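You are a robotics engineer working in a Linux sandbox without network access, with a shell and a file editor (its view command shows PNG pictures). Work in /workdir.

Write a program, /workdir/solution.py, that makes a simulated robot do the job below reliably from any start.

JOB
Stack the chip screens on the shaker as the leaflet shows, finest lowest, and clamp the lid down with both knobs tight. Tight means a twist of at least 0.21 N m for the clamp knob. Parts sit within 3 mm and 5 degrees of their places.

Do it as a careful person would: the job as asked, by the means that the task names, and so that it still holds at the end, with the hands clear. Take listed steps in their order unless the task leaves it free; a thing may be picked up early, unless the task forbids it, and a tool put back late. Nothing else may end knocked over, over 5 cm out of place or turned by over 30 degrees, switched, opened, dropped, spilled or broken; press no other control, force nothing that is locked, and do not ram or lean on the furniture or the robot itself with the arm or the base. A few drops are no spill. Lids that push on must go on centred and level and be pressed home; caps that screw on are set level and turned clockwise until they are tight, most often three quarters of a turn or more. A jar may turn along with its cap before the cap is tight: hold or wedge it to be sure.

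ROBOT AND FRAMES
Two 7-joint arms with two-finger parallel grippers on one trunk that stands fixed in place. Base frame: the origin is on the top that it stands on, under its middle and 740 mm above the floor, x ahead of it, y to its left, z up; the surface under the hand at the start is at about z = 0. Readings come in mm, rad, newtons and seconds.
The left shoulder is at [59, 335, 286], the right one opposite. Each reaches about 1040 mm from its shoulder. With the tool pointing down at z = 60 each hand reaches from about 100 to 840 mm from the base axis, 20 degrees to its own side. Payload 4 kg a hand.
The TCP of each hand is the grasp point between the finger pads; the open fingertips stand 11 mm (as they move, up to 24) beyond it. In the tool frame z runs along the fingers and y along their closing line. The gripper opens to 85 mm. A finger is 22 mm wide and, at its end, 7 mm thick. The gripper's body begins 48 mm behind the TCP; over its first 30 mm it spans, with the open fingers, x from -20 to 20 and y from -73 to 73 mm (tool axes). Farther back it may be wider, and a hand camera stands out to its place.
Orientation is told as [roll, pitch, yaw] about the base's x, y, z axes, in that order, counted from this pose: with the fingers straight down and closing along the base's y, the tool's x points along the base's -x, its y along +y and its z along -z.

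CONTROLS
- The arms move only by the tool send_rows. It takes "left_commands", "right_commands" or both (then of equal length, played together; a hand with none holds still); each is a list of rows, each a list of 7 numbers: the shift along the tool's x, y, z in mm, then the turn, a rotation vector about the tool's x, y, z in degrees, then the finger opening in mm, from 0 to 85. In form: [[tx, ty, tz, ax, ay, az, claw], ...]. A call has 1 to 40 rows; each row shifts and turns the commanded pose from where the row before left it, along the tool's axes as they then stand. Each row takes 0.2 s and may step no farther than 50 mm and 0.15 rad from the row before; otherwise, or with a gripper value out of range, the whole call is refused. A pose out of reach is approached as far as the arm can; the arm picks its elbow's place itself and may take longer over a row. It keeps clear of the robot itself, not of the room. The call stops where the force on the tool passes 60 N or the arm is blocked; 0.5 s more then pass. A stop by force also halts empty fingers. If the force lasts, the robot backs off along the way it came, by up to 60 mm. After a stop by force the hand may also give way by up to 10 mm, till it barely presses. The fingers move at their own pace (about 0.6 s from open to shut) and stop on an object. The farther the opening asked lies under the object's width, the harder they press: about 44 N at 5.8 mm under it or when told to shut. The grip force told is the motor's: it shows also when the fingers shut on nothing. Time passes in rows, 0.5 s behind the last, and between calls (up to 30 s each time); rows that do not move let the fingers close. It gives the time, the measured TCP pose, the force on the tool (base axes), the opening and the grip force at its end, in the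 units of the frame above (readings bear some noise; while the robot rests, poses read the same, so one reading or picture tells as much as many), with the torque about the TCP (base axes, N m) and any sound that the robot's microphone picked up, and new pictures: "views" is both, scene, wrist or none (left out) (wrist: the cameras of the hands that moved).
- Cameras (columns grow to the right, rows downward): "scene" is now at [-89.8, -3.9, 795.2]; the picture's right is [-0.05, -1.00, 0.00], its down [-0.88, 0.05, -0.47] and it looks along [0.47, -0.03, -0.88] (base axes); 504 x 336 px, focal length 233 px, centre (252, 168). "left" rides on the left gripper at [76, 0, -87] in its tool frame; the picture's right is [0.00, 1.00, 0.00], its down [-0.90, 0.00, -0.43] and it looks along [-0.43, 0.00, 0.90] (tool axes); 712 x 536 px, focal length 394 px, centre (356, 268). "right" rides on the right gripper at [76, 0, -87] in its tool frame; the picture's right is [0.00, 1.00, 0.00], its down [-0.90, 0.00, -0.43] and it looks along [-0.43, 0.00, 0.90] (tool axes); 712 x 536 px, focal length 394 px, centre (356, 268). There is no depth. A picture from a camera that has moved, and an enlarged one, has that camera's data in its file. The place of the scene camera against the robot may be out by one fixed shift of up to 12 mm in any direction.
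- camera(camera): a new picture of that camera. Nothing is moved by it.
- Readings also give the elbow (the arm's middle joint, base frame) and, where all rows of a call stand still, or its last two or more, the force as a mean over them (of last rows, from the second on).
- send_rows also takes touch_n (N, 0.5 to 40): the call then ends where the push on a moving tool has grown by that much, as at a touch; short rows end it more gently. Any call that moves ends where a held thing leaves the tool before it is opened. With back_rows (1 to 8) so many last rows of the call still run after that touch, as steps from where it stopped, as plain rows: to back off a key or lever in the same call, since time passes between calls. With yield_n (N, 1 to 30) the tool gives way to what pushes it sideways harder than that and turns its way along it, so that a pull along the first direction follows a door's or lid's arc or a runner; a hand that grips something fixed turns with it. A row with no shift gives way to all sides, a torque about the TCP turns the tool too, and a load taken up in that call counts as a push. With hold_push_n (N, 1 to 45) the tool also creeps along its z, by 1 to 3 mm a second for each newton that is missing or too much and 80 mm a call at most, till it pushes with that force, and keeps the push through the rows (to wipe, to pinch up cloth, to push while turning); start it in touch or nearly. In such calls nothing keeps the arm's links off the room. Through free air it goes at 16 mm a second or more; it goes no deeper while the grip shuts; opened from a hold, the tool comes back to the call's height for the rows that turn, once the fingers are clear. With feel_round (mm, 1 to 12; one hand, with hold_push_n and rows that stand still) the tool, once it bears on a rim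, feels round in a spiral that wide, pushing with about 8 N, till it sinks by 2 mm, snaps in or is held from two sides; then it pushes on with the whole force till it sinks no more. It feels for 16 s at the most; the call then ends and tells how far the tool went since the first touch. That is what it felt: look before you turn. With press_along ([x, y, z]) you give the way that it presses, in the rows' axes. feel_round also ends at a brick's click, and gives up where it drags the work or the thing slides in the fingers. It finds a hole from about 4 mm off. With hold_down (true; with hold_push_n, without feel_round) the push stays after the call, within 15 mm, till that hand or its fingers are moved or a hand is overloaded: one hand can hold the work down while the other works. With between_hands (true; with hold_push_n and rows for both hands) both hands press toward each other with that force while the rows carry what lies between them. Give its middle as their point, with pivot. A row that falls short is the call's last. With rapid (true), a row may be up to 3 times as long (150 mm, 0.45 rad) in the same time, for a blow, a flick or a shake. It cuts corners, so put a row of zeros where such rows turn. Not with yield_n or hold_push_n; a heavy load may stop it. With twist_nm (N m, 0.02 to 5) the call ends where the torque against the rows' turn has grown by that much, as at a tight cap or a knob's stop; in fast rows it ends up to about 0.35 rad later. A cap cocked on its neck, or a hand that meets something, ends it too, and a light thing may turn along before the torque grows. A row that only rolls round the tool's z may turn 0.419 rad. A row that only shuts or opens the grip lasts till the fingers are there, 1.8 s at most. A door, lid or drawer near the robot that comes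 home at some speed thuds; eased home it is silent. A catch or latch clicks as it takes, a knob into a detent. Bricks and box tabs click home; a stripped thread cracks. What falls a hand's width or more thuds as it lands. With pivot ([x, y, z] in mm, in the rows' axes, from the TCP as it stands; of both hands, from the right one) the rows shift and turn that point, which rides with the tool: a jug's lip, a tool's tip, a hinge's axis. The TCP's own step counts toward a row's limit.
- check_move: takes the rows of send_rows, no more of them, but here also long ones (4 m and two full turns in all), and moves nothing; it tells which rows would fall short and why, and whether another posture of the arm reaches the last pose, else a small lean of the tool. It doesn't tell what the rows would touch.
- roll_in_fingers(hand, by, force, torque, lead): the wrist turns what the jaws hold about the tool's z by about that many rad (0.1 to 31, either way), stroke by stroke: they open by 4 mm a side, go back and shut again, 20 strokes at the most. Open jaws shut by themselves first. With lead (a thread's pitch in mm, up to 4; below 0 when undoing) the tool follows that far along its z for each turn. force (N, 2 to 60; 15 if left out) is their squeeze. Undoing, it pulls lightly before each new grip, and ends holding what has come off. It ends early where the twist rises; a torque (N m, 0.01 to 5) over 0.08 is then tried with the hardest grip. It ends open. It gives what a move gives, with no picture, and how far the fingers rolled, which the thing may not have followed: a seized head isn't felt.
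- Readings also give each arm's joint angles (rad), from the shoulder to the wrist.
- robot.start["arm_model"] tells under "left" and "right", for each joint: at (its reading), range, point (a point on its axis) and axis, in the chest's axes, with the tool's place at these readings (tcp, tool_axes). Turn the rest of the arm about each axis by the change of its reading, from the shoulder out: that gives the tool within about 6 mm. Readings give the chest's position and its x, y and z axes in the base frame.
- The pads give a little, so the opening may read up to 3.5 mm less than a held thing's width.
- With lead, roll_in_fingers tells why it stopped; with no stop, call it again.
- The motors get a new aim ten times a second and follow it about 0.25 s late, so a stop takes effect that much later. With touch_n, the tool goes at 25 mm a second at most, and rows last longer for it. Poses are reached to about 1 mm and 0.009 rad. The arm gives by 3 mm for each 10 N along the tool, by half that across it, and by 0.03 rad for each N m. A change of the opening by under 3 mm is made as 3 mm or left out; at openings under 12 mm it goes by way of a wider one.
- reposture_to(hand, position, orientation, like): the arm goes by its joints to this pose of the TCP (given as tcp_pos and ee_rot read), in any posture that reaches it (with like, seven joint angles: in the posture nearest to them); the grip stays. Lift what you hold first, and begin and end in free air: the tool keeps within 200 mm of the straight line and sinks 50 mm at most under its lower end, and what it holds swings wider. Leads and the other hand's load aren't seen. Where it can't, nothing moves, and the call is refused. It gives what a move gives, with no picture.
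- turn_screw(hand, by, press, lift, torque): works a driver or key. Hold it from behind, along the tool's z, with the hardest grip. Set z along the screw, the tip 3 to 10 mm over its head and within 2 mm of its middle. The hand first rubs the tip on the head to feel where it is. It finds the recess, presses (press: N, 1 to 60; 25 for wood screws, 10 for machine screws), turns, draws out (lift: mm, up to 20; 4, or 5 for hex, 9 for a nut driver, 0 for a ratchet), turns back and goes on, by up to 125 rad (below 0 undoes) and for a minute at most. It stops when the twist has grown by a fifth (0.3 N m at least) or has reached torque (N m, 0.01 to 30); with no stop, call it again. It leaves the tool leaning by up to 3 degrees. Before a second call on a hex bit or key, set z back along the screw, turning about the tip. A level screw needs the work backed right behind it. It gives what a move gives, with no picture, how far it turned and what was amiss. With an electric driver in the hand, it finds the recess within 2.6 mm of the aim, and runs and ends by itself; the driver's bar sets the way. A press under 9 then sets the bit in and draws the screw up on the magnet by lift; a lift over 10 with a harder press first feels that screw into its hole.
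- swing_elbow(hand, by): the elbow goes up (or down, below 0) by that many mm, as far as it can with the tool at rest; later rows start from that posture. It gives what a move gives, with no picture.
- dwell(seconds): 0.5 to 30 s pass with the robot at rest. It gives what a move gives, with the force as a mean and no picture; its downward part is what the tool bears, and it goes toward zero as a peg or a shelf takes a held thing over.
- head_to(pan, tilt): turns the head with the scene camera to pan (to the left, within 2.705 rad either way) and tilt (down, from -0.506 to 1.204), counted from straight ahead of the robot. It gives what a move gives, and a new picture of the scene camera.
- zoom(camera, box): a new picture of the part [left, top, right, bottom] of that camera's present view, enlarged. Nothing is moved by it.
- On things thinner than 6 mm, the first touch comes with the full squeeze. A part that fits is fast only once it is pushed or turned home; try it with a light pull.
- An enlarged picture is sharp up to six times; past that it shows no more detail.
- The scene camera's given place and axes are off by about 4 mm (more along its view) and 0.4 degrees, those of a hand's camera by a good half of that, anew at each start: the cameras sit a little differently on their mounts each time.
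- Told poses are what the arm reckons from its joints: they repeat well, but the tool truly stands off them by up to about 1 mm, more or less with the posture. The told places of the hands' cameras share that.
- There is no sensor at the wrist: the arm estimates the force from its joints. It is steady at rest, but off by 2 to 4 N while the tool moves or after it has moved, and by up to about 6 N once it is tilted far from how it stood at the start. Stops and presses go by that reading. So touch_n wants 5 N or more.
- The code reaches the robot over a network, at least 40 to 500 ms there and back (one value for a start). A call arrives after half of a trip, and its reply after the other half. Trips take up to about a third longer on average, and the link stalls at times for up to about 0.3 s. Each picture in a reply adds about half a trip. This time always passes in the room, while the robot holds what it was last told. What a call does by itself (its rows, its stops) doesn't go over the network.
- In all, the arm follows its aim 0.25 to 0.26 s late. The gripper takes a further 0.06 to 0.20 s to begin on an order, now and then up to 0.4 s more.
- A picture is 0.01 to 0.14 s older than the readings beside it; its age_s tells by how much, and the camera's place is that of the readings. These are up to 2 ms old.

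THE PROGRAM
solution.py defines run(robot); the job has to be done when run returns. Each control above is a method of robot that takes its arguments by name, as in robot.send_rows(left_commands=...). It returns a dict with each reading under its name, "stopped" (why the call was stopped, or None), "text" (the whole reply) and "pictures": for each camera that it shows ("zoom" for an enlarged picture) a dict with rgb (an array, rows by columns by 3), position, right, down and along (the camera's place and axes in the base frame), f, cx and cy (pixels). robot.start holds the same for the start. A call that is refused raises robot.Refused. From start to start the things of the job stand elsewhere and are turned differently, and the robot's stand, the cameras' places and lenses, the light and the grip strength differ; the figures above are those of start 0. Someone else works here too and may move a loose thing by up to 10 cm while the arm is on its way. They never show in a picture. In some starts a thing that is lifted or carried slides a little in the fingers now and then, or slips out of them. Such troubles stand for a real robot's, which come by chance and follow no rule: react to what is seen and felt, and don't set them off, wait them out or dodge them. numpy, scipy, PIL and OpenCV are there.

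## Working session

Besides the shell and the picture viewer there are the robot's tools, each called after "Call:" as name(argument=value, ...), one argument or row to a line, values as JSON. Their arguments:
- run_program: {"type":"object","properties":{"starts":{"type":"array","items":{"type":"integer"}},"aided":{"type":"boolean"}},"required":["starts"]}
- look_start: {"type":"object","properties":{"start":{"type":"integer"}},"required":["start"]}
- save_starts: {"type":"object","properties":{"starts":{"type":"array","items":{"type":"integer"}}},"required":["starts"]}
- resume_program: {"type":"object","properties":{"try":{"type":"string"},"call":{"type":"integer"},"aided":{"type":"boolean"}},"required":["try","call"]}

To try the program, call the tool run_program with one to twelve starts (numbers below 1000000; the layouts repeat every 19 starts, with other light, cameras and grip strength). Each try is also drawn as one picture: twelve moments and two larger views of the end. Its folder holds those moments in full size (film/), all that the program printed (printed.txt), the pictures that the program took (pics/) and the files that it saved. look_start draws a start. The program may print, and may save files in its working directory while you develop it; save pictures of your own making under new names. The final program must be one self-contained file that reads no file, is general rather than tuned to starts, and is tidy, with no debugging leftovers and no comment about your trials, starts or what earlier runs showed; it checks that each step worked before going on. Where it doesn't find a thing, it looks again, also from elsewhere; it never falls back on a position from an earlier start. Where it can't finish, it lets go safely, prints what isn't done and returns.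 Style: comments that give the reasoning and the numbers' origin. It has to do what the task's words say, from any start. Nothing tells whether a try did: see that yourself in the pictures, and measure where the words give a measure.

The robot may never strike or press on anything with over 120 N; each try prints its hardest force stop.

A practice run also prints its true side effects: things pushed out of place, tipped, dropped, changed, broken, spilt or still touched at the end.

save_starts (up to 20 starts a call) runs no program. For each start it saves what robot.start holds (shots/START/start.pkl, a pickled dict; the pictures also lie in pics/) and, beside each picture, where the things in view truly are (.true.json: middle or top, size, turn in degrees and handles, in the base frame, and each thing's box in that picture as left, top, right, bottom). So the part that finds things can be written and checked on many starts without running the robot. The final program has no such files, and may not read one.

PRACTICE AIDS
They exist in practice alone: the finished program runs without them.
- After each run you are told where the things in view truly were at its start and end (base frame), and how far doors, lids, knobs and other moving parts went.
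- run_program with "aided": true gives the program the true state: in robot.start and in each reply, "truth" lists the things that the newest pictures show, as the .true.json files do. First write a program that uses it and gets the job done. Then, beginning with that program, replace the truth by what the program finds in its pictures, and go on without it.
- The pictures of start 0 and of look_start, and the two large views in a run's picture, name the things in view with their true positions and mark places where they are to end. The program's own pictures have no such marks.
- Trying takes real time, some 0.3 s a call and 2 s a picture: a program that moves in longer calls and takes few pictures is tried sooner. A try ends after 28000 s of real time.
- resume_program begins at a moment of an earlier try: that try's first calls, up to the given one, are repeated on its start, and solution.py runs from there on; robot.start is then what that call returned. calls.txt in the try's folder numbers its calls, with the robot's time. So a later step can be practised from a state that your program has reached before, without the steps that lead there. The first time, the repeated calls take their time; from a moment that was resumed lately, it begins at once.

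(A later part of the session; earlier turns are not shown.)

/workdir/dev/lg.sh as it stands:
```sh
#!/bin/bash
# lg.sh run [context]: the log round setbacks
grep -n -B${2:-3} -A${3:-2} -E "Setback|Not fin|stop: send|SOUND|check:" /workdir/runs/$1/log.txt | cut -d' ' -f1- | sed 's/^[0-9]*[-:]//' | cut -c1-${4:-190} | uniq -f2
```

```bash
cd /workdir && cat dev/fake.py; cat dev/many.sh; cat dev/setup.py; cat dev/replay.py; cat dev/lib.py
```

```text
"""Offline stand-in: kinematics by Chain, sight by truth.  python3 dev/fake.py [-v] seeds..."""
import sys;sys.path.insert(0,'/workdir/dev')
from replay import *
import io,contextlib,traceback,random
SH=[(415,-35),(415,-185),(415,-85),(415,15),(415,15),(415,15),(415,-285),(415,-185),(365,-335),(365,65),(415,-85),(415,-85),(415,-85),(415,-185),(415,65),(365,-85),(415,-285),(415,-385),(415,-85)]
NAME={'catch pan':PAN,'screen lid':LID,'nylon washer':WASHER,'clamp knob':KNOB,'clamp bar':BAR,**{k.name:k for k in SCREENS}}
def free(W,kind,p,skip,m=4):
    sx,sy=W.shaker.pose[:2,3]
    return 40<p[0,3]<sx+328-kind.radius and sy-600+kind.radius*.6<p[1,3] and W.vacant(kind,p,m,skip)
def layout(seed):
    s=seed%19;rng=np.random.default_rng(seed);W=World();sx,sy=SH[s]
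    W.shaker.pose=pose((sx,sy,0));W.leaflet.pose=pose((sx+124,sy-200,0));W.far,W.left,W.right=sx+328,sy+975,-2000
    for t in truth(s):
        if t['name'].startswith('lea'): W.leaflet.pose=pose((t['centre'][0]-95,t['centre'][1],0),math.radians(t['yaw']+90))
        if t['name'] in NAME:
            th=next((x for x in W.things if x.kind is NAME[t['name']] and x.pose is None),None)
            if th: th.pose=pose((*t['centre'][:2],0),math.radians(t['yaw']+(90 if th.kind.labelled or th.kind is BAR else 0)))
    for th in W.things:
        while th.pose is None:
            p=pose((rng.uniform(80,560),sy+rng.uniform(-400,400),0),rng.uniform(-3,3))
            if free(W,th.kind,p,th,20): th.pose=p
    if seed>=19:
        for th in W.things:
            if th.kind.labelled or th.kind is KNOB: th.pose=pose(th.pose[:3,3],rng.uniform(-3.14,3.14))
        for k in rng.choice(len(W.things),3 if seed<1000 else 11,replace=False): nudge(W,W.things[k],rng)
    return W,rng
def nudge(W,th,rng):
    for _ in range(50):
        a,d=rng.uniform(0,TURN),rng.uniform(30,100)
        p=shifted(th.pose,(d*math.cos(a),d*math.sin(a),0))@pose(yaw=rng.uniform(-.5,.5))
        if free(W,th.kind,p,th,10): th.pose=p;return
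class Refused(Exception): pass
class Fake:
    Refused=Refused
    def __init__(s,seed):
        s.W,s.rng=layout(seed);s.start=pickle.load(open(f'/workdir/shots/{seed%19}/start.pkl','rb'));s.start['pictures']={}
        s.ch={k:Chain(s.start,k) for k in('left','right')};s.q={k:np.array(s.start[k+'_joint angles']) for k in s.ch}
        s.w={k:85. for k in s.ch};s.held={k:None for k in s.ch};s.t=0;s.n=0;s.warn=[];s.turns={};s.picks=0;s.repos=0;s.shots=0;s.least=99
        s.slip=float(os.environ.get('SLIP',0));s.nudge=float(os.environ.get('NUDGE',0))
    def tool(s,k): return s.ch[k].forward(s.q[k])[0]
    def reply(s,stopped=None,**x):
        r={'stopped':stopped,'t':s.t,'text':'',**x};s.n+=1
        for k in s.ch:
            T=s.tool(k);r.update({k+'_tcp_pos':T[:3,3].tolist(),k+'_ee_rot':Rotation.from_matrix(T[:3,:3]@TOOL_DOWN).as_euler('xyz').tolist(),k+'_joint angles':s.q[k].tolist(),k+'_gripper_width':s.w[k],k+'_force':[0,0,0],k+'_torque':[0,0,0]})
        return r
    def arm(s,k,q=None):
        q=s.q[k] if q is None else q;T=s.ch[k].forward(q)[0]
        return np.vstack([s.ch[k].link_spheres(q),placed_spheres(T,bulk(s.w[k]))])
    def check(s,k):
        sp=s.arm(k);T=s.tool(k);o=s.arm('left' if k=='right' else 'right')
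        near=min(s.W.standing()[2:],key=lambda t:math.dist(t.pose[:3,3],T[:3,3]))
        g=s.W.clearance(sp,near if math.dist(near.pose[:3,3],T[:3,3])<95 and not s.held[k] else None);s.least=min(s.least,g)
        if g<0: s.warn.append(f'hit {k} {g:.0f} at {T[:3,3].round()} n{s.n}')
        g=(cdist(sp[:,:3],o[:,:3])-sp[:,3:]-o[:,3]).min()
        if g<0: s.warn.append(f'arms {g:.0f} at {T[:3,3].round()} n{s.n}')
        if s.held[k]:
            th,G=s.held[k];th.pose=T@G
    def ik(s,k,q,T):
        for _ in range(3):
            n=s.ch[k].reach(q,T,rounds=8)
            if n is None: return None
            tool,points,axes=s.ch[k].forward(n);miss=np.append((T[:3,3]-tool[:3,3])/300,rotation_vector(T@inverse(tool)))
            n=n+np.linalg.pinv(np.vstack([np.cross(axes,tool[:3,3]-points).T/300,axes.T]))@miss
            lim=s.ch[k].limits+(-.05,.05);lim[3,0]=.05
            return n if np.all((n>lim[:,0])&(n<lim[:,1])) else None
    def send_rows(s,left_commands=None,right_commands=None,touch_n=None,**o):
        k,rows=('left',left_commands) if left_commands else('right',right_commands);T=s.tool(k);s.t+=.9
        assert len(rows)<=40
        for r in rows:
            assert np.linalg.norm(r[:3])<=50 and np.linalg.norm(np.radians(r[3:6]))<=.15,r
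            T=T@pose(r[:3],axes=rotation(np.radians(r[3:6])));s.t+=.2
            q=s.ik(k,s.q[k],T)
            if q is None: s.warn.append(f'short {k} {T[:3,3].round()} {s.q[k].round(1)} n{s.n}');break
            if s.held[k] and touch_n:
                th,G=s.held[k];P=T@G;sx,sy=s.W.shaker.pose[:2,3]
                floor=min([z for kk,y,z in PLACES if kk is th.kind and math.dist(P[:2,3],(sx,sy+y))<3],default=0)+(6.5 if th.kind is KNOB and P[2,3]>100 else 0)
                if P[2,3]<floor: 
                    s.q[k]=s.ik(k,s.q[k],raised(T,floor-P[2,3]));s.check(k);return s.reply('force grew by as much as was asked')
            s.q[k]=q;s.grip(k,r[6]);s.check(k)
            if s.held[k] and not touch_n and s.rng.random()<s.slip:
                th=s.held[k][0];p=pose((*th.pose[:2,3],0),heading(th.pose))
                if th.pose[2,3]>20 and free(s.W,th.kind,p,th):
                    th.pose,th.state,s.held[k],s.w[k]=p,'loose',None,0.;print('FAKE slip',th.kind.name);return s.reply('the thing has left the tool')
        return s.reply()
    def grip(s,k,w):
        T=s.tool(k)
        if s.held[k]:
            th=s.held[k][0]
            if w>th.kind.grasp.width:
                th.state='loose';s.held[k]=None;s.w[k]=w
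                if th.pose[2,3]<20:
                    if th.pose[2,3]>2 or not free(s.W,th.kind,th.pose,th,0): s.warn.append(f'bad release {th.kind.name} {th.pose[:3,3].round()}')
                    th.pose=pose((*th.pose[:2,3],0),heading(th.pose))
            return
        if w==0 and s.w[k]>0:
            for th in s.W.things:
                if th.state!='held' and any(mismatch(th.pose@g,T)[0]<4 for lean in LEANS for g in grasps(th.kind,lean) if math.dist(th.pose[:3,3],T[:3,3])<100):
                    s.held[k]=(th,inverse(T)@th.pose);th.state='held';s.w[k]=th.kind.grasp.width;s.picks+=1;return
        s.w[k]=w
    def check_move(s,left_commands=None,right_commands=None):
        k,rows=('left',left_commands) if left_commands else('right',right_commands);T=s.tool(k);q=s.q[k]
        for r in rows:
            N=T@pose(r[:3],axes=rotation(np.radians(r[3:6])))
            for P in in_steps([T,N],45):
                q=s.ik(k,q,P)
                if q is None: print('FAKE check short');return{k+' hand would fall short':1}
            T=N
        return {}
    def reposture_to(s,hand,position,orientation,like):
        a=s.q[hand];b=s.ik(hand,np.array(like),pose(position,axes=Rotation.from_euler('xyz',orientation).as_matrix()@TOOL_DOWN));s.repos+=1
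        for u in np.linspace(0,1,25): s.q[hand]=a+u*(b-a);s.check(hand)
        s.t+=2+np.abs(b-a).max()*1.2;return s.reply()
    def roll_in_fingers(s,hand,by,force,torque,lead):
        T=s.tool(hand);th=min((t for t in s.W.things if t.kind is KNOB),key=lambda t:apart(t.pose,T));assert apart(th.pose,T)<3
        s.held[hand]=None;th.state='loose';s.w[hand]=41.;left=(th.pose[2,3]-KNOB_Z+1.2)/1.25;d=min(by/TURN,max(left,0))
        th.pose=raised(th.pose,-d*1.25)@pose(yaw=-d*TURN);s.q[hand]=s.ik(hand,s.q[hand],raised(T,-d*1.25));s.t+=8+d*25;s.turns[th]=left<=by/TURN
        return s.reply('the twist at the wrist rose to the torque asked for' if s.turns[th] else None,**{'fingers rolled':d*TURN})
    def dwell(s,seconds): s.t+=seconds;return s.reply()
class FP(Picture):
    def __init__(s,T):
        s.frame=T@CAM_IN_TOOL;s.focal=394.;s.centre=np.array([355.5,267.5]);s.clear=np.ones((536,712),np.float32);s.tint=None
def install(F):
    W=F.W
    def picture(job,hand,data=None):
        p=FP(hand.now);other=job.left if hand is job.right else job.right;F.t+=.4;F.shots+=1
        p.hide(np.vstack([placed_spheres(hand.now,gripper_spheres(hand.width)+(0,0,0,2)),other.spheres()]))
        sx,sy=W.shaker.pose[:2,3];m=np.zeros((536,712),np.float32)
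        g=np.mgrid[0:536,0:712];ray=np.dstack([(g[1]-355.5)/394,(g[0]-267.5)/394,np.ones((536,712))])@p.frame[:3,:3].T
        at=p.frame[:2,3]+ray[...,:2]*(p.frame[2,3]/np.maximum(-ray[...,2:],1e-3))
        m[(at[...,0]>-100)&(at[...,0]<sx+328)&(at[...,1]>sy-600)&(at[...,1]<sy+975)]=1
        p.ids=np.full(m.shape,-1,np.int32)
        bodies=[(t,carried(t.pose,t.kind.outline if t.kind is not LEAFLET else block((0,193),(-210,210),[0]).tolist()+block([193],(-210,210),[265]).tolist())) for t in(W.leaflet,W.shaker,*W.things)]
        bodies+=[(None,circle(52,z)+(x,y,0)) for x,y,z in[(0,0,0)]]+[(None,np.vstack([circle(50,0),circle(50,min(340,p.frame[2,3]-60))])+(60,y,0)) for y in(-330,330)]
        for i,(t,pts) in sorted(enumerate(bodies),key=lambda b:-np.linalg.norm(b[1][1].mean(0)-p.frame[:3,3])):
            px,dep=p.project(pts)
            if (dep>5).all() or (t is W.leaflet and (dep>5).mean()>.6):
                hull=cv2.convexHull(px.clip(-4e3,4e3).astype(np.int32));cv2.fillConvexPoly(m,hull,0);cv2.fillConvexPoly(p.ids,hull,i)
        p.classes={'table':m};p.bodies=[b[0] for b in bodies];return p
    def share(p,t):
        spots,px,n=silhouette(p,carried(t.pose,t.kind.outline));mine=(p.ids==p.bodies.index(t)).astype(np.float32)
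        if (p.project(spots)[1]<=5).any(): return 0,0,1
        return p.at(p.clear,px[None])[0].mean(),p.at(p.clear*mine,(px-2*n)[None])[0].mean(),394/np.median(p.project(spots)[1])
    def mkfit(p,t,where=None):
        v,u,sc=share(p,t);return Fit(t.pose.copy() if where is None else where,u/max(v,1e-6),v,1.,.1,sc)
    def sym(t,near):
        if t.kind.round: return pose(t.pose[:3,3],heading(near))
        if t.kind in(KNOB,BAR): return pose(t.pose[:3,3],heading(near)+wrapped(heading(t.pose)-heading(near),TURN/6 if t.kind is KNOB else math.pi))
        return t.pose.copy()
    def alike(kind): return [t for t in(W.leaflet,W.shaker,*W.things) if t.kind is kind]
    def detect(p,kind,floor=0.):
        fits=[mkfit(p,t,sym(t,pose())) for t in alike(kind) if abs(t.pose[2,3]-floor)<3 and apart(t.pose,p.frame)<2.3*p.frame[2,3]]
        return [f for f in fits if believable(p,kind,f)]
    def believable(p,kind,f): return f.support>.65 and f.in_view>(.25 if kind is LEAFLET else .8 if kind.count>1 else .55) and f.scale*kind.radius>7
    def fit_lying(p,kind,start,reach=8):
        t=min(alike(kind),key=lambda t:math.dist(t.pose[:3,3],start[:3,3]))
        return mkfit(p,t,sym(t,start)) if math.dist(t.pose[:3,3],start[:3,3])<10 else Fit(start,0,1,0,9,1)
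    def fit_outline(p,kind,start,freedom,about=None,reach=10):
        t=min(alike(kind),key=lambda t:math.dist(t.pose[:3,3],start[:3,3]))
        if math.dist(t.pose[:3,3],start[:3,3])>15: return Fit(start,0,1,0,9,1)
        return Fit(sym(t,start) if tilt(t.pose)<.01 else t.pose@pose(yaw=heading(sym(t,start))-heading(t.pose)),1,.9,1,.1,2)
    def mesh_turn(p,where):
        t=min(W.things,key=lambda t:math.dist(t.pose[:3,3],where[:3,3]))
        return wrapped(heading(t.pose)-heading(where),QUARTER) if t.state=='held' or share(p,t)[2]>1 and apart(t.pose,p.frame)<p.frame[2,3] else None
    real_signs=S.label_signs
    def label_signs(p,kind,where):
        t=alike(kind)[0];mine=(p.ids==p.bodies.index(t)).astype(np.float32);img=mine.copy()
        a,z=(x.ravel() for x in np.meshgrid(np.linspace(-.3,.3,60),np.linspace(15,29,30)))
        if carried(inverse(t.pose),p.frame[:3,3])[0]<-60:
            for u,v in p.project(carried(t.pose,np.stack([-60*np.cos(a),60*np.sin(a),z],1)))[0].round().astype(int):
                if 0<=u<712 and 0<=v<536: img[v,u]=0
        p.classes[kind.colour]=img;return real_signs(p,kind,where)
    saved={k:getattr(S,k) for k in'detect believable fit_lying fit_outline mesh_turn label_signs calibrate'.split()}
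    S.__dict__.update(detect=detect,believable=believable,fit_lying=fit_lying,fit_outline=fit_outline,mesh_turn=mesh_turn,label_signs=label_signs,calibrate=lambda ps,sh:(Lens(),W.shaker.pose.copy(),.2))
    S.Job.picture=picture;FP.use=lambda s,l:None
    return saved
def attempt(seed,verbose):
    F=Fake(seed);saved=install(F);log=[];t0=time.process_time()
    def pr(*a):
        line='[%d %.0f] '%(F.n,F.t)+' '.join(map(str,a));log.append(line)
        if verbose and not line.split('] ')[1].startswith(('   grip','   mesh','   inspect','   set down','   rolled')): print(line[:200])
    S.print=pr
    try: S.run(F)
    except Exception: pr('CRASH',traceback.format_exc()[-900:]);print(log[-1])
    S.__dict__.update(saved);sx,sy=F.W.shaker.pose[:2,3]
    done=sum(any(t.kind is k and math.dist(t.pose[:3,3],(sx,sy+y,z))<3 and (not k.labelled or abs(heading(t.pose))<.08) for t in F.W.things) for k,y,z in PLACES)
    notes=[l.split('] ',1)[1][:60] for l in log if 'Setback' in l or 'Not ' in l or 'no way' in l]
    ok=done==11 and sum(F.turns.values())==2
    print(seed,'OK' if ok else f'FAIL {done}','t%d cpu%d picks%d rep%d pics%d gap%.0f'%(F.t,time.process_time()-t0,F.picks,F.repos,F.shots,F.least),len(notes),list(dict.fromkeys(notes))[:3] or '',F.warn[:2] or '',flush=True)
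    return F
if __name__=='__main__':
    for a in sys.argv[1:]:
        if a!='-v': attempt(int(a),'-v' in sys.argv)
#!/bin/bash
# many.sh seeds...: run the stand-in on two processors
export OMP_NUM_THREADS=1 OPENBLAS_NUM_THREADS=1 OPENCV_FOR_THREADS_NUM=1
printf '%s\n' "$@" | xargs -P2 -n1 python3 /workdir/dev/fake.py 2>&1 | sort -n -s -k1,1 | cut -c1-260
import sys;sys.path.insert(0,'/workdir/dev')
from fake import *
def setup(seed):
    F=Fake(seed);install(F);S.print=lambda *a:None;job=S.Job(F);W=job.world
    for a,b in zip([W.shaker,W.leaflet]+W.things,[F.W.shaker,F.W.leaflet]+F.W.things): a.pose=b.pose.copy()
    W.far,W.left,W.right=F.W.far,F.W.left-60,W.shaker.pose[1,3]-600;W.table[:]=1;job.planner.choose_rests();return F,job,W
import sys,re,os;sys.path.insert(0,'/workdir/dev')
from lib import *
def truth(s):
    seen={}
    for c in('scene','left','right'):
        for t in json.load(open(f'/workdir/shots/{s%19}/pics/000_{c}.true.json'))['things']: seen[(t['name'],round(t['centre'][0]),round(t['centre'][1]))]=t
    return list(seen.values())
def lens_of(run):
    l=[l for l in open(run+'/log.txt') if 'calibrated' in l][-1];a=[np.array(x.split(),float) for x in re.findall(r'\[([^\]]*)\]',l)]
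    return Lens(pose(a[1],axes=rotation(a[2]/1000)),float(re.search(r'\] (\d\.\d+) \[',l).group(1)))
def pics(run):
    L={'right':lens_of(run),'left':Lens()}
    for f in sorted(glob.glob(run+'/pics/*.png'),key=lambda f:int(os.path.basename(f).split('_')[0])):
        side=f.split('_')[-1][:-4]
        if side not in L: continue
        p=Picture(raw(f[:-4]),L[side]);L[side].tint=p.tint;p.tool=p.told@inverse(CAM_IN_TOOL);p.name=os.path.basename(f)[:-4];p.side=side
        for w in(85,45,20): p.hide(placed_spheres(p.tool,gripper_spheres(w)+(0,0,0,2))) if w==85 or p.tool[2,3]<125 else 0
        yield p
import sys,json,glob,pickle,types,time
import numpy as np
from PIL import Image
src=''.join(open(f).read() for f in sorted(glob.glob('/workdir/src/[0-9]_*.py')))
S=types.ModuleType('S');sys.modules['S']=S;exec(compile(src,'solution.py','exec'),S.__dict__)
globals().update({k:v for k,v in S.__dict__.items() if not k.startswith('__')})
np.set_printoptions(precision=2,suppress=True,linewidth=170)
def raw(path):
    d=json.load(open(path+'.json'))
    for k in('position','right','down','along'): d[k]=np.array(d[k],float)
    d['rgb']=np.array(Image.open(path+'.png').convert('RGB'));return d
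CAM_IN_TOOL=pose(CAMERA,axes=Rotation.from_matrix(np.array([[0,1,0],[-.9023,0,-.4311],[-.4311,0,.9023]]).T).as_matrix())
def pic(d,w=85,mount=np.eye(4),tint=None,zoom=1.):
    p=Picture(raw(d) if isinstance(d,str) else d,Lens(mount,zoom,tint));p.tool=p.told@inverse(CAM_IN_TOOL)
    if w is not None:
        p.hide(placed_spheres(p.tool,gripper_spheres(w)+(0,0,0,2)))
    return p
def overlay(p,items,out,scale=1,crop=None):
    im=p.rgb.copy();im[p.clear<.5]=im[p.clear<.5]*.7+(60,0,60);im=cv2.resize(im,None,fx=scale,fy=scale,interpolation=cv2.INTER_CUBIC).clip(0,255).astype(np.uint8)
    for k,T in items:
        pts=k.outline if hasattr(k,'outline') else k
        for u,v in (silhouette(p,carried(T,pts))[1]+.5)*scale:
            if abs(u)<5e3 and abs(v)<5e3: cv2.circle(im,(int(u),int(v)),1 if scale>1 else 0,(255,0,255),-1)
    if crop: im=im[crop[1]*scale:crop[3]*scale,crop[0]*scale:crop[2]*scale]
    Image.fromarray(im).save(out)
TRUE={'catch pan':'catch pan','lid':'screen lid','washer':'nylon washer','knob':'clamp knob'}
```

```bash
cd /workdir && for d in runs/016_start*; do echo "== $d"; grep -E "set down (clamp bar|washer|knob)" $d/log.txt | awk '{$1="";$2="";print}' | cut -c1-90 | grep -v -E "\(0, 0\) -?[0-2]\.[0-9] " ; done; sed -n 76,90p src/2_vision.py
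```

```text
== runs/016_start10
  set down knob (0, 0) 6.5 [0.5 0.1] [0.7 0.2 1.5]
  set down knob (0, 0) 4.0 [0.1 0.4] [-0.4 -1. 1.4]
  set down knob (0, 0) 7.6 [0.4 0.9] [1.5 2.6 1.1]
== runs/016_start11
  set down knob (0, 0) 6.9 [0.4 0.4] [ 3. -2. 0.5]
  set down knob (0, 0) 7.6 [-0.3 -1.7] [ 1.4 -3.7 1.8]
== runs/016_start12
== runs/016_start13
  set down washer (0, 0) 24.3 [-0.2 0.7] [ 0.9 -2. -0.2]
  set down knob (0, 0) 7.2 [0.1 0.7] [ 1.8 1.3 -0.3]
  set down knob (0, 0) 6.8 [0.3 0.5] [ 0.8 -1.4 1. ]
== runs/016_start14
  set down washer (0, 0) -3.2 [-0.8 0.1] [ 1.1 -0.5 1.9]
  set down knob (0, 0) 7.3 [0.3 0.6] [0. 1. 0.4]
  set down knob (0, 0) -3.4 [ 0.8 -0. ] [-0.6 -0.6 -0.5]
  set down knob (0, 0) 6.5 [-0. 1.] [ 0.7 -0.1 0.7]
== runs/016_start15
  set down clamp bar (0, 0) 11.9 [0.7 0.3] [ 1.1 -0.6 -2.4]
  set down clamp bar (0, 0) 11.7 [ 0.8 -0.2] [0.3 0.8 2.2]
  set down clamp bar (1, 0) 11.6 [ 0.2 -0.2] [-0.4 0.9 0.7]
  set down clamp bar (-1, 0) 7.2 [0.3 0. ] [1.6 0.4 1.2]
  set down clamp bar (0, 1) 2.0 [-0.2 -0.8] [-0.3 -1.3 1. ]
  set down knob (0, 0) 7.1 [-0.1 1.1] [-0.7 2.7 -0.1]
  set down knob (0, 0) 6.6 [ 1.3 -0.2] [ 2.9 -1.1 0.7]
== runs/016_start16
  set down clamp bar (0, 0) 12.4 [-0. -0.3] [ 0. -0.8 2.1]
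== runs/016_start17
  set down clamp bar (0, 0) 12.1 [-0.1 0.2] [0.2 1.2 2.4]
  set down clamp bar (0, 0) 11.8 [0. 0.] [-1.3 1.9 2.4]
  set down clamp bar (1, 0) 35.0 [-0.1 -0.1] [-0.5 0.3 -1. ]
  set down clamp bar (-1, 0) -0.5 [ 0.6 -0.5] [-0.8 1.1 3.4]
  set down knob (0, 0) 6.7 [0.1 0.3] [1.1 0.7 0. ]
  set down knob (0, 0) 6.7 [-0.6 -0.5] [ 1.5 -0.4 2.9]
== runs/016_start18
  set down knob (0, 0) 7.1 [ 0.2 -0.4] [-1.2 0.1 0.9]
  set down knob (0, 0) 6.1 [-0.2 -0.5] [-1. 0.9 -0.8]
== runs/016_start7
  set down knob (0, 0) 7.1 [-0.2 -0.2] [-0.5 0.1 1.8]
  set down knob (0, 0) 7.5 [ 0.2 -0.4] [0.5 2.4 2.4]
== runs/016_start8
== runs/016_start9
        # Grey things are 0.2 cooler and 0.04 less green than the beige table.
        hues = {"red": (208, 24, 0.6), "orange": (176, 18, 0.6), "yellow": (157, 17, 0.6),
                "green": (66, 32, 0.3), "blue": (-14, 24, 0.5), "teal": (14, 26, 0.24)}
        if name in hues:
            hue, spread, strength = hues[name]
            off = np.abs(wrapped(np.degrees(np.arctan2(green + 0.04, cool - 0.2)) - hue, 360))
            return (ramp(off, spread + 4, spread - 4)
                    * ramp(np.hypot(cool - 0.2, green + 0.04), 0.75 * strength, 1.1 * strength))
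        neutral = (ramp(cool, 0.04, 0.09) * ramp(cool, 0.48, 0.38)
                   * ramp(np.abs(green + 0.04), 0.16, 0.10))
        if name == "black":   # the chroma of very dark pixels is mostly noise
            very_dark = ramp(light, -1.1, -1.4) * ramp(np.hypot(cool - 0.2, green), 0.6, 0.4)
            return np.maximum(neutral * ramp(light, -0.3, -0.5), very_dark)
        darkest = {"grey": -1.1, "metal": -0.9, "paper": -0.15}[name]
        return neutral * ramp(light, darkest - 0.3, darkest + 0.1)
```

```bash
cd /workdir && for s in 15 17 16; do echo "== $s"; grep -A40 -m1 "fit clamp bar" runs/016_start$s/log.txt | grep -v "washer\|knob" | cut -c1-140 | head -30; done
```

```text
== 15
[244 448] fit clamp bar [161.6 -43. ] -48  tool yaw -138 -90
[257 463]    grip clamp bar 26.0 [-1.1 -1.   1.5] [ 0.  -2.5 -0.2] s0.89 v0.54 e0.23
[257 463]    grip clamp bar 26.0 [-0.8 -2.2  3.1] [ 8.1 -1.  -0.3] s0.96 v0.55 e0.20
[262 471]    grip clamp bar 26.0 [ 1.9  0.3 -0.2] [ 0.   1.3 -0.1] s0.83 v0.56 e0.21
[262 471]    grip clamp bar 26.0 [1.8 0.  0.5] [ 1.5  1.5 -0.2] s0.83 v0.56 e0.23
[265 479]    set down clamp bar (0, 0) 11.9 [0.7 0.3] [ 1.1 -0.6 -2.4]
[270 484]    grip clamp bar 26.0 [0.2 0.3 0.5] [-0.  -1.6 -0.1] s0.82 v0.52 e0.19
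[270 484]    grip clamp bar 26.0 [0.2 2.1 3.1] [-15.2  -2.   -0.7] s0.88 v0.54 e0.15
[275 493]    set down clamp bar (0, 0) 11.7 [ 0.8 -0.2] [0.3 0.8 2.2]
[280 497]    grip clamp bar 26.0 [-0.3  0.   0. ] [-0.  -0.3 -0.1] s0.83 v0.53 e0.20
[280 497]    grip clamp bar 26.0 [-0.2  1.4  0.7] [-10.1  -0.6  -0.7] s0.85 v0.52 e0.16
[285 507]    set down clamp bar (1, 0) 11.6 [ 0.2 -0.2] [-0.4  0.9  0.7]
[290 511]    grip clamp bar 26.0 [-0.1  0.   0.1] [-0.  -0.6  0. ] s0.83 v0.54 e0.22
[290 511]    grip clamp bar 26.0 [-0.   1.7  2.3] [-13.8  -1.   -0.9] s0.88 v0.54 e0.17
[295 521]    set down clamp bar (-1, 0) 7.2 [0.3 0. ] [1.6 0.4 1.2]
[298 524]    grip clamp bar 26.0 [ 0.5  0.2 -0.1] [ 0.   1.4 -0.1] s0.81 v0.51 e0.24
[298 524]    grip clamp bar 26.0 [0.3 1.5 0.5] [-7.6  5.7  0.1] s0.88 v0.59 e0.30
[303 535]    set down clamp bar (0, 1) 2.0 [-0.2 -0.8] [-0.3 -1.3  1. ]
[306 538]    inspect clamp bar [-0.5 -1.3 -1.4] [-0.2  0.   0. ] s0.90 v1.00 e0.21
== 17
[239 450] fit clamp bar [ 270.1 -659.6] 39  tool yaw 129 90
[252 465]    grip clamp bar 26.1 [0.5 0.4 1.5] [ 0.1 -1.2  0.1] s0.84 v0.53 e0.20
[252 465]    grip clamp bar 26.1 [0.6 2.  3.2] [-9.5  0.1  0.3] s0.84 v0.55 e0.26
[259 474]    grip clamp bar 26.1 [ 0.2  0.6 -0.7] [-0.   0.8  0. ] s0.83 v0.55 e0.18
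[259 474]    grip clamp bar 26.1 [ 0.4 -0.8 -0.5] [10.2  0.4  0.1] s0.86 v0.56 e0.18
[264 484]    set down clamp bar (0, 0) 12.1 [-0.1  0.2] [0.2 1.2 2.4]
[269 489]    grip clamp bar 26.1 [ 0.2 -0.3  0.1] [-0.  -0.   0.1] s0.81 v0.55 e0.16
[269 489]    grip clamp bar 26.1 [ 0.2 -1.8  1.3] [11.5 -0.1 -0. ] s0.81 v0.56 e0.21
[273 497]    set down clamp bar (0, 0) 11.8 [0. 0.] [-1.3  1.9  2.4]
[275 499]    grip clamp bar 26.1 [-0.2  0.2 -0.1] [-0.   0.1 -0. ] s0.83 v0.54 e0.20
[275 499]    grip clamp bar 26.1 [-0.6  1.7 -1. ] [-8.9 -0.2 -0.1] s0.81 v0.55 e0.18
[280 505]    set down clamp bar (1, 0) 35.0 [-0.1 -0.1] [-0.5  0.3 -1. ]
[285 510]    grip clamp bar 26.1 [-0.3  0.  -0.2] [ 0.  -0.  -0.1] s0.83 v0.52 e0.18
[285 510]    grip clamp bar 26.1 [-0.3 -0.1 -0.4] [ 0.7 -0.1 -0.1] s0.83 v0.52 e0.18
[290 521]    set down clamp bar (-1, 0) -0.5 [ 0.6 -0.5] [-0.8  1.1  3.4]
[293 524]    inspect clamp bar [-0.1  0.3 -1.9] [ 0.9  0.1 -0.1] s0.93 v1.00 e0.18
[382 734]    rolled 2.0 None 232.2 [ 414.9 -467.   264.2] [-0.15, 0.08, 0.07] 733.9 -1.63
[387 801]    rolled 2.0 None 229.7 [ 414.7 -466.9  262.7] [-0.16, 0.05, 0.09] 801.1 -1.47
[389 822]    rolled 0.53 None 229.0 [ 414.9 -467.   261.6] [-0.2, -0.19, 0.1] 822.5 -1.62
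== 16
[257 455] fit clamp bar [290.1 -39.6] 23  tool yaw -67 -90
[268 475]    grip clamp bar 26.0 [1.5 0.1 0.9] [-0.1 -1.4 -0.2] s0.84 v0.52 e0.16
[268 475]    grip clamp bar 26.0 [-0.1  0.1  2.8] [ 0.6 -0.7 -0.2] s0.84 v0.52 e0.20
[275 484]    grip clamp bar 26.0 [-0.8 -0.  -0.7] [0.  1.2 0.3] s0.76 v0.54 e0.18
[275 484]    grip clamp bar 26.0 [-0.9  2.   1.3] [-16.2   0.4  -0.2] s0.77 v0.53 e0.19
[280 493]    set down clamp bar (0, 0) 12.4 [-0.  -0.3] [ 0.  -0.8  2.1]
[285 497]    grip clamp bar 26.0 [0.5 0.  0. ] [ 0.  -0.  -0.1] s0.77 v0.52 e0.20
[285 497]    grip clamp bar 26.0 [0.5 1.5 0.1] [-9.4 -0.2 -0.3] s0.78 v0.51 e0.16
[290 508]    set down clamp bar (0, 0) -0.4 [-0.1  0.7] [0.4 0.8 1.2]
[293 511]    inspect clamp bar [ 0.1 -0.7 -2. ] [-0.9 -0.4 -0.2] s0.85 v1.00 e0.19
[342 586] Not finished: holding
```

```bash
cd /workdir && for s in 10 13 14; do echo "== $s"; sed -n '/fit washer/,$p' runs/016_start$s/log.txt | grep -v "   grip" | cut -c1-200 | head -44; done
```

```text
== 10
[307 540] fit washer [470.  100.2] 0  tool yaw -90 -90
[332 578]    set down washer (0, 0) 0.3 [ 0.5 -0. ] [ 1.4 -1.9  4.7]
[335 582]    inspect washer [ 0.5 -0.4 -0.8] [-0. -0. -0.] s0.96 v1.00 e0.15
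[335 582] fit washer [568.8  77.9] 0  tool yaw -90 -90
[360 619]    set down washer (0, 0) -0.4 [ 0.5 -0.2] [ 0.  -0.7  5.4]
[363 622]    inspect washer [ 0.4 -0.4 -1. ] [-0.   0.1 -0. ] s0.83 v1.00 e0.19
[363 622] fit knob [267.8 -87.6] 17  tool yaw -43 -60
[388 657]    set down knob (0, 0) 6.5 [0.5 0.1] [0.7 0.2 1.5]
[389 711]    rolled 2.0 None 232.0 [ 415.7 -167.   266.2] [0.21, -0.08, 0.11] 711.0 -1.278
[394 779]    rolled 2.0 None 229.5 [ 415.2 -166.7  262.9] [0.27, -0.14, 0.08] 779.3 -1.196
[399 802]    rolled 0.41 None 229.0 [ 415.6 -166.7  261.5] [0.02, -0.02, 0.01] 802.3 -1.564
[405 808]    inspect knob [-0.4 -0.1 -1. ] [ 0.5 -1.1  1.8] s0.83 v1.00 e0.18
[405 808]    relay knob left 0.0 [ 200. -246.] [270. -20.]
[433 859]    set down knob (0, 0) 4.0 [0.1 0.4] [-0.4 -1.   1.4]
[436 863] fit knob [268.7 -20.5] 30  tool yaw -90 -90
[462 908]    set down knob (0, 0) 7.6 [0.4 0.9] [1.5 2.6 1.1]
[463 958]    rolled 2.0 None 233.1 [415.7  -2.9 265.5] [0.2, -0.09, -0.04] 957.8 -2.241
[468 1024]    rolled 2.0 None 230.6 [415.7  -3.1 262.6] [0.24, 0.05, 0.09] 1024.4 -2.103
[473 1075]    rolled 1.29 None 229.0 [415.4  -3.3 260.4] [0.02, -0.12, 0.2] 1074.8 -0.904
[479 1081]    inspect knob [-0.2 -0.9 -0.9] [ 1.9 -0.7  2. ] s0.97 v1.00 e0.19
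[481 1084]    inspect knob [-0.2 -0.6 -0.1] [ 1.2 -0.8  1.7] s0.96 v1.00 e0.17
[487 1114]    rolled 0.67 None 228.2 [ 415.6 -167.1  261.3] [0.14, -0.02, 0.0] 1113.8 -1.655
[493 1120]    inspect knob [-0.4 -0.2 -1.2] [ 0.2 -1.2  1.4] s0.79 v1.00 e0.17
[495 1123]    inspect knob [-0.2 -0.9 -0.6] [ 1.9 -0.7  2.2] s1.00 v1.00 e0.20
[501 1152]    rolled 0.67 None 228.2 [415.7  -3.4 261.3] [0.23, -0.15, 0.07] 1152.3 -1.819
[507 1158]    inspect knob [-0.5 -0.3 -2.2] [ 1.  -1.  -1.1] s0.99 v1.00 e0.17
[509 1162]    inspect knob [-0.1 -0.4  0.1] [ 0.8 -0.5 -0.3] s0.97 v1.00 e0.21
[515 1192]    rolled 0.67 None 227.3 [ 415.5 -166.9  259.5] [0.07, -0.01, 0.06] 1191.8 -1.656
[521 1198]    inspect knob [-0.3 -0.2 -0.7] [ 0.6 -1.   0.2] s0.80 v1.00 e0.19
[523 1201]    inspect knob [-0.1 -0.7 -1.1] [ 1.4 -0.2 -0.8] s0.95 v1.00 e0.18
[529 1237]    stop: roll_in_fingers the twist at the wrist rose to the torque asked for
[529 1237]    rolled 0.44 the twist at the wrist rose to the torque asked for 227.6 [415.7  -2.9 260.5] [0.22, -0.31, -0.02] 1236.6 -0.576
[535 1243]    inspect knob [-0.1 -0.8 -0.8] [  1.8   0.1 -43.3] s0.97 v1.00 e0.20
[537 1245]    inspect knob [-0.2 -0.3  0.5] [ 0.7 -0.5  0.7] s0.96 v1.00 e0.20
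[543 1290]    stop: roll_in_fingers the twist at the wrist rose to the torque asked for
[543 1290]    rolled 0.56 the twist at the wrist rose to the torque asked for 226.6 [ 414.8 -166.5  259.3] [0.08, -0.28, 0.05] 1289.9 -0.586
[549 1296]    inspect knob [-0.1 -0.5  0.7] [ 1.6 -0.4 15.9] s0.95 v1.00 e0.22
[551 1299]    inspect knob [ 0.1 -0.8 -0.5] [  2.3   0.6 -43.8] s0.96 v1.00 e0.23
[557 1320]    stop: roll_in_fingers the twist at the wrist rose to the torque asked for
[557 1320]    rolled 0.01 the twist at the wrist rose to the torque asked for 227.6 [416.8  -3.1 260.5] [0.18, -0.11, -0.09] 1319.5 -0.56
[563 1326]    inspect knob [-0.1 -0.8 -0.5] [  2.1  -0.  -42.7] s0.97 v1.00 e0.20
== 13
[263 462] fit washer [428.6  -3.7] 0  tool yaw -90 -90
[290 506]    set down washer (0, 0) 24.3 [-0.2  0.7] [ 0.9 -2.  -0.2]
[300 518]    set down washer (0, 0) 0.9 [-0.3  0.6] [ 0.6 -0.2  1.3]
[303 522]    inspect washer [ 0.  -0.7 -1.1] [0.1 0.1 0. ] s0.93 v1.00 e0.10
[303 522] fit washer [221.9 -81.6] 0  tool yaw -120 -90
[325 550]    set down washer (0, 0) -0.0 [-0.1  0.3] [-1.2 -2.1  4.7]
[328 554]    inspect washer [ 0.1 -0.5 -0.4] [ 0.   0.1 -0. ] s0.87 v1.00 e0.18
[328 554] fit knob [ 260.5 -148.1] 24  tool yaw -96 -90
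[353 584]    set down knob (0, 0) 7.2 [0.1 0.7] [ 1.8  1.3 -0.3]
[354 633]    rolled 2.0 None 232.7 [ 415.  -266.6  264.6] [0.28, 0.06, 0.05] 633.3 -1.73
[359 697]    rolled 2.0 None 230.2 [ 415.3 -267.8  261.9] [0.25, 0.01, 0.04] 696.9 -1.74
[364 733]    rolled 0.96 None 229.0 [ 415.2 -267.4  261.3] [0.34, 0.11, 0.13] 732.8 -1.501
[370 738]    inspect knob [-0.1 -0.1 -1.4] [ 0.1 -0.5  2.5] s0.79 v1.00 e0.15
[370 738]    relay knob left 0.0 [ 162. -106.] [230.   0.]
[398 778]    set down knob (0, 0) 1.3 [-0.2 -0.1] [ 0.2 -0.1 -0.1]
[401 782] fit knob [ 2.302e+02 -2.000e-01] -88  tool yaw -88 -90
[426 822]    set down knob (0, 0) 6.8 [0.3 0.5] [ 0.8 -1.4  1. ]
[427 872]    rolled 2.0 None 232.3 [ 415.6 -103.3  264. ] [0.31, 0.04, 0.1] 871.6 -2.098
[432 935]    rolled 2.0 None 229.8 [ 414.9 -103.   262.7] [0.46, -0.21, -0.01] 934.7 -2.107
[437 968]    rolled 0.63 None 229.0 [ 415.2 -103.6  261.5] [0.36, 0.08, 0.05] 967.8 0.106
[443 973]    inspect knob [-0.1  0.1 -0.6] [-0.3 -0.1  0.8] s0.93 v1.00 e0.18
[445 978]    inspect knob [ 0.  -0.  -1.3] [ 0.  -0.2  2.3] s0.78 v1.00 e0.17
[451 1004]    rolled 0.67 None 228.2 [ 414.9 -267.4  260.7] [0.18, 0.36, 0.03] 1004.5 -2.489
[457 1010]    inspect knob [ 0.1 -0.3 -1.4] [0.9 0.1 0.8] s0.92 v1.00 e0.17
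[459 1014]    inspect knob [ 0.1  0.1 -0.4] [-0.6  0.1  0.5] s0.99 v1.00 e0.16
[465 1041]    rolled 0.67 None 228.2 [ 415.  -103.1  259.3] [0.35, 0.18, 0.09] 1041.0 -1.869
[471 1046]    inspect knob [ 0.1 -0.  -0.6] [ 0.   0.2 -0.6] s1.00 v1.00 e0.15
[473 1049]    inspect knob [ 0.2  0.1 -1. ] [-0.3  0.4  0.9] s0.79 v1.00 e0.16
[479 1086]    stop: roll_in_fingers it turns too hard, or the strokes slip, at about 0.32 N m
[479 1086]    rolled 0.56 it turns too hard, or the strokes slip, at about 0.32 N m 227.5 [ 414.7 -267.8  259.4] [0.17, 0.0, 0.02] 1086.1 -2.292
[485 1092]    inspect knob [ 0.3 -0.2 -2.1] [ 0.5  0.4 44.7] s0.83 v1.00 e0.14
[487 1096]    inspect knob [ 0.1  0.1 -0.7] [-0.3  0.2 -0.4] s0.99 v1.00 e0.15
[493 1134]    stop: roll_in_fingers it turns too hard, or the strokes slip, at about 0.23 N m
[493 1134]    rolled 0.48 it turns too hard, or the strokes slip, at about 0.23 N m 227.6 [ 415.2 -103.2  259.1] [0.17, 0.03, 0.1] 1133.5 -0.689
[499 1139]    inspect knob [-0.1 -0.  -0.7] [ -0.   -0.3 -39.4] s0.99 v1.00 e0.15
[501 1141]    inspect knob [-0.1 -0.  -1.7] [ -0.   -0.5 -14.9] s0.83 v1.00 e0.15
[504 1157]    stop: roll_in_fingers the twist at the wrist rose to the torque asked for
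[504 1157]    rolled 0.0 the twist at the wrist rose to the torque asked for 227.5 [ 414.9 -266.7  259.2] [0.45, -0.05, -0.04] 1157.1 -1.573
[510 1162]    inspect knob [ 0.   0.  -1.7] [-0.  -0.  16.6] s0.81 v1.00 e0.20
== 14
[328 616] fit washer [248.7 264.6] 0  tool yaw -90 -90
[353 653]    set down washer (0, 0) 0.3 [ 0.4 -0. ] [ 0.  -0.2  1.4]
[356 656]    inspect washer [ 0.1 -0.6 -1.5] [ 0.   0.1 -0. ] s0.93 v1.00 e0.12
[356 656]    relay washer left 0.0 [582. 370.] [390. 240.]
[379 696]    set down washer (0, 0) -3.2 [-0.8  0.1] [ 1.1 -0.5  1.9]
[382 700] fit washer [389.9 240.4] 0  tool yaw -120 -90
[402 737]    set down washer (0, 0) -0.2 [-0.1  0.4] [-0.5 -0.8  5.7]
[405 741]    inspect washer [-0.3 -1.  -2.5] [-0.1  0.   0. ] s0.91 v1.00 e0.21
[405 741] fit knob [210.3 -42.4] 9  tool yaw -51 -60
[432 785]    set down knob (0, 0) 7.3 [0.3 0.6] [0.  1.  0.4]
[433 838]    rolled 2.0 None 232.8 [415.1 -16.3 264.6] [-0.02, 0.06, 0.01] 837.8 -1.524
[438 906]    rolled 2.0 None 230.3 [415.  -16.5 262.2] [0.0, -0.07, -0.16] 906.4 -1.517
[443 946]    rolled 1.0 None 229.0 [415.2 -16.7 260.7] [-0.01, -0.1, 0.07] 945.7 -1.543
[449 952]    inspect knob [-0.2 -0.2 -1.6] [ 0.8 -0.7  3.1] s0.85 v1.00 e0.22
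[449 952]    relay knob left 0.0 [ 223. -137.] [270. -20.]
[475 997]    set down knob (0, 0) -3.4 [ 0.8 -0. ] [-0.6 -0.6 -0.5]
[478 1000] fit knob [267.7 -20.9] -39  tool yaw -39 -60
[504 1048]    set down knob (0, 0) 6.5 [-0.  1.] [ 0.7 -0.1  0.7]
[505 1099]    rolled 2.0 None 232.0 [414.8 147.5 265.1] [-0.09, 0.16, -0.03] 1098.7 -1.81
[510 1163]    rolled 2.0 None 229.5 [415.2 146.9 261.2] [-0.08, 0.0, -0.02] 1163.1 -1.876
[515 1185]    rolled 0.42 None 229.0 [415.1 146.4 261.5] [0.03, -0.04, -0.01] 1184.7 -2.391
[521 1191]    inspect knob [-0.4 -0.2 -2. ] [ 0.3 -1.1  2.2] s1.00 v1.00 e0.16
[523 1195]    inspect knob [-0.  -0.5 -1. ] [ 1.4 -0.2  3.9] s0.97 v1.00 e0.18
[529 1225]    rolled 0.67 None 228.2 [415.3 -17.1 260.7] [0.09, -0.24, -0.05] 1224.7 -1.503
[535 1231]    inspect knob [-0.2 -0.3 -2. ] [ 0.6 -0.8  0.3] s0.92 v1.00 e0.23
[537 1234]    inspect knob [-0.4 -0.7 -0.2] [ 1.7 -0.6  1.1] s1.00 v1.00 e0.21
[543 1262]    rolled 0.67 None 228.2 [414.9 147.6 260.3] [0.16, -0.04, 0.02] 1262.1 -2.347
[549 1268]    inspect knob [-0.4 -0.2 -1.9] [ 0.5 -1.   1.2] s1.00 v1.00 e0.16
[551 1271]    inspect knob [-0.1 -0.2 -1.7] [ 0.6 -0.5  0.3] s0.90 v1.00 e0.22
[557 1302]    rolled 0.67 None 227.3 [414.9 -17.2 259.6] [0.21, -0.01, -0.06] 1301.6 -2.501
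[563 1308]    inspect knob [ 0.  -0.  -2.4] [ -0.    0.2 -45.6] s0.81 v1.00 e0.17
[565 1312]    inspect knob [-0.4 -0.7 -0.3] [ 1.4 -1.1  1.5] s1.00 v1.00 e0.20
[571 1340]    rolled 0.67 None 227.3 [415.  147.4 259.7] [0.0, -0.12, 0.03] 1340.1 -2.346
[577 1346]    inspect knob [-0.2 -0.2 -2. ] [ 0.5 -0.5  0.2] s1.00 v1.00 e0.16
[579 1349]    inspect knob [-0.2 -0.3 -1.8] [  0.9  -0.4 -46.7] s0.89 v1.00 e0.19
[585 1372]    stop: roll_in_fingers the twist at the wrist rose to the torque asked for
[585 1372]    rolled 0.07 the twist at the wrist rose to the torque asked for 227.2 [414.4 -16.8 258.8] [-0.03, 0.22, -0.02] 1371.9 -1.009
[591 1378]    inspect knob [-0.2 -0.5 -1.7] [  1.   -0.3 -43.9] s0.99 v1.00 e0.17
[593 1381]    inspect knob [-0.3 -0.7 -0.2] [ 1.6 -1.1  1.6] s0.99 v1.00 e0.20
[599 1428]    rolled 0.67 None 226.5 [415.6 143.3 260.3] [0.06, -0.04, -0.07] 1428.2 -2.468
[603 1432]    inspect knob [-0.4  0.  -1.4] [ -0.2  -0.8 -22.5] s1.00 v1.00 e0.12
[605 1436]    inspect knob [-0.2 -0.5 -1.3] [  1.4  -0.4 -44.3] s0.99 v1.00 e0.18
[611 1487]    rolled 0.67 None 226.4 [416.3 -17.4 260.6] [0.1, -0.13, -0.14] 1487.3 -0.997
[617 1494]    inspect knob [-0.2 -0.4 -0.5] [ 1.  -0.7 12.8] s0.97 v1.00 e0.19
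```

```bash
cd /workdir && grep -l "left the tool" runs/*/log.txt runs/*/printed.txt runs/*/calls.txt 2>/dev/null; grep -B4 -A6 "left the tool" runs/016_start14/log.txt | cut -c1-170 | head -24; ls runs | tr '\n' ' '; echo; sed -n '/\[617/,$p' runs/016_start14/log.txt | cut -c1-170; dev/lg.sh 016_start15 3 2 | head -30
```

```text
runs/016_start14/log.txt
[279 537]    inspect lid [ 0.4 -0.6 -0.3] [ 0.1  0.2 -0. ] s0.98 v0.91 e0.09
[279 537] fit clamp bar [181.3  84.8] -67  tool yaw -157 -90
[292 553]    grip clamp bar 26.0 [0.2 0.  1.7] [ 0.  -2.4  0.1] s0.86 v0.56 e0.18
[292 553]    grip clamp bar 26.0 [-1.3 -0.1  3.7] [ 0.9 -1.1  0.1] s0.88 v0.55 e0.18
[294 555]    stop: send_rows stopped in row 6 (right hand): the held thing left the tool; the commanded pose is now the measured one
[294 555] Setback: the clamp bar slipped out (stopped in row 6 (right hand): the held thing left the tool; the commanded pose is now the measured one)
[299 571] fit clamp bar [216.8 118.2] -45  tool yaw -135 -90
[313 591]    grip clamp bar 26.0 [0.4 0.6 1.6] [-0.  -2.4  0. ] s0.86 v0.53 e0.21
[313 591]    grip clamp bar 26.0 [0.6 0.7 3.6] [-0.7 -1.1  0. ] s0.85 v0.54 e0.17
[320 601]    grip clamp bar 26.0 [-0.4  0.5 -0.9] [-0.   1.3  0.1] s0.75 v0.50 e0.23
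[320 601]    grip clamp bar 26.0 [-0.6  2.2  1.8] [-10.2   4.8  -0.3] s0.70 v0.58 e0.27
[325 613]    set down clamp bar (0, 0) -0.5 [-0.1  0.6] [ 0.2 -0.2  1.3]
002_start1 003_start1 004_start1 005_start1 006_start1 007_start1 008_start1 009_start1 010_start1 011_start1 012_start1 013_start1 014_start1 015_start0 015_start2 015_start3 015_start4 015_start5 015_start6 016_start10 016_start11 016_start12 016_start13 016_start14 016_start15 016_start16 016_start17 016_start18 016_start7 016_start8 016_start9 
[617 1494]    inspect knob [-0.2 -0.4 -0.5] [ 1.  -0.7 12.8] s0.97 v1.00 e0.19
[619 1496]    inspect knob [-0.4 -0.4 -0.7] [  1.2  -0.9 -22.8] s1.00 v1.00 e0.16
[625 1535]    rolled 0.67 None 225.7 [415.6 147.4 258.6] [-0.24, 0.0, -0.09] 1535.3 -2.836
[631 1542]    inspect knob [-0.  -0.1 -0.4] [ 0.4 -0.1 -0. ] s1.00 v1.00 e0.15
[633 1546]    inspect knob [-0.2 -0.5 -0.6] [  1.5  -0.2 -46.5] s0.96 v1.00 e0.19
[639 1577]    rolled 0.67 None 225.6 [414.7 -16.3 258.8] [0.15, 0.15, -0.03] 1577.3 -1.696
[645 1584]    inspect knob [-0.2 -0.1 -0.5] [ 0.4 -0.9 -6. ] s0.83 v1.00 e0.19
[647 1587]    inspect knob [-0.  -0.8  1.4] [ 1.8 -0.4 -0.6] s0.97 v1.00 e0.26
[653 1608]    stop: roll_in_fingers the twist at the wrist rose to the torque asked for
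[653 1608]    rolled 0.05 the twist at the wrist rose to the torque asked for 225.6 [415.8 146.9 258.3] [0.1, -0.12, 0.01] 1607.5 -1.115
[658 1613]    inspect knob [-0.3 -0.7  1. ] [  1.8  -0.4 -42.7] s0.96 v1.00 e0.18
[660 1615]    inspect knob [-0.  -0.5  0.5] [ 1.3 -0.1 -3.9] s0.97 v1.00 e0.19
[666 1636]    stop: roll_in_fingers the twist at the wrist rose to the torque asked for
[666 1636]    rolled 0.04 the twist at the wrist rose to the torque asked for 225.5 [416.1 -17.9 257.4] [0.08, -0.2, 0.03] 1635.7 -1.1
[672 1642]    inspect knob [-0.2 -0.4  0.2] [  1.   -0.5 -44.9] s0.92 v1.00 e0.16
[674 1644]    inspect knob [-0.1 -0.7  1.4] [ 1.8 -0.4 16.2] s0.97 v1.00 e0.21
[680 1665]    stop: roll_in_fingers the twist at the wrist rose to the torque asked for
[680 1665]    rolled 0.0 the twist at the wrist rose to the torque asked for 225.6 [415.1 147.  257.5] [0.12, 0.08, -0.03] 1665.0 -1.138
[686 1671]    inspect knob [-0.3 -0.6  1.3] [ 1.3 -1.  17.1] s0.97 v1.00 e0.21
[111 229]    set down blue screen (0, 0) -0.2 [0.  0.9] [-0.2  0.2  0.7]
[114 232]    inspect blue screen [-0.1  0.4  0.1] [-0.3  0.1  0.3] s0.95 v0.90 e0.15
[116 236] fit green screen [313.  159.3] -12 [ 1. -4.  0.  0.] tool yaw -102 -90
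[121 241] Setback: the green screen is not where it was
[128 260] fit green screen [358.1 103.7] -11 [1. 0. 0. 0.] tool yaw -101 -90
[141 277]    grip green screen 3.9 [ 0.6 -0.9  0. ] [0.  0.  0.1] s0.79 v0.41 e0.11
-
[455 894]    grip knob 32.9 [-0.5  0.3 -0.1] [-0.  -0.7  0.2] s1.00 v0.66 e0.06
[460 902]    set down knob (0, 0) 0.6 [ 0.1 -0.6] [-2.3  0.7  3.1]
[463 905] fit knob [ 410.1 -260.7] 17  tool yaw 137 120
[464 920] Setback: the left hand cannot rise
[465 921] fit knob [ 410.1 -260.7] 17  tool yaw 77 120
[466 933] Setback: the left hand cannot rise
[467 934] fit knob [ 410.1 -260.7] 17  tool yaw -163 -120
[468 952] Setback: the left hand cannot rise
[469 953]    relay knob left 0.0 [ 410. -261.] [ 350. -260.]
[484 993]    grip knob 32.9 [-0.6 -0.7 -0.5] [ 0.  -0.   0.1] s1.00 v0.62 e0.07
```

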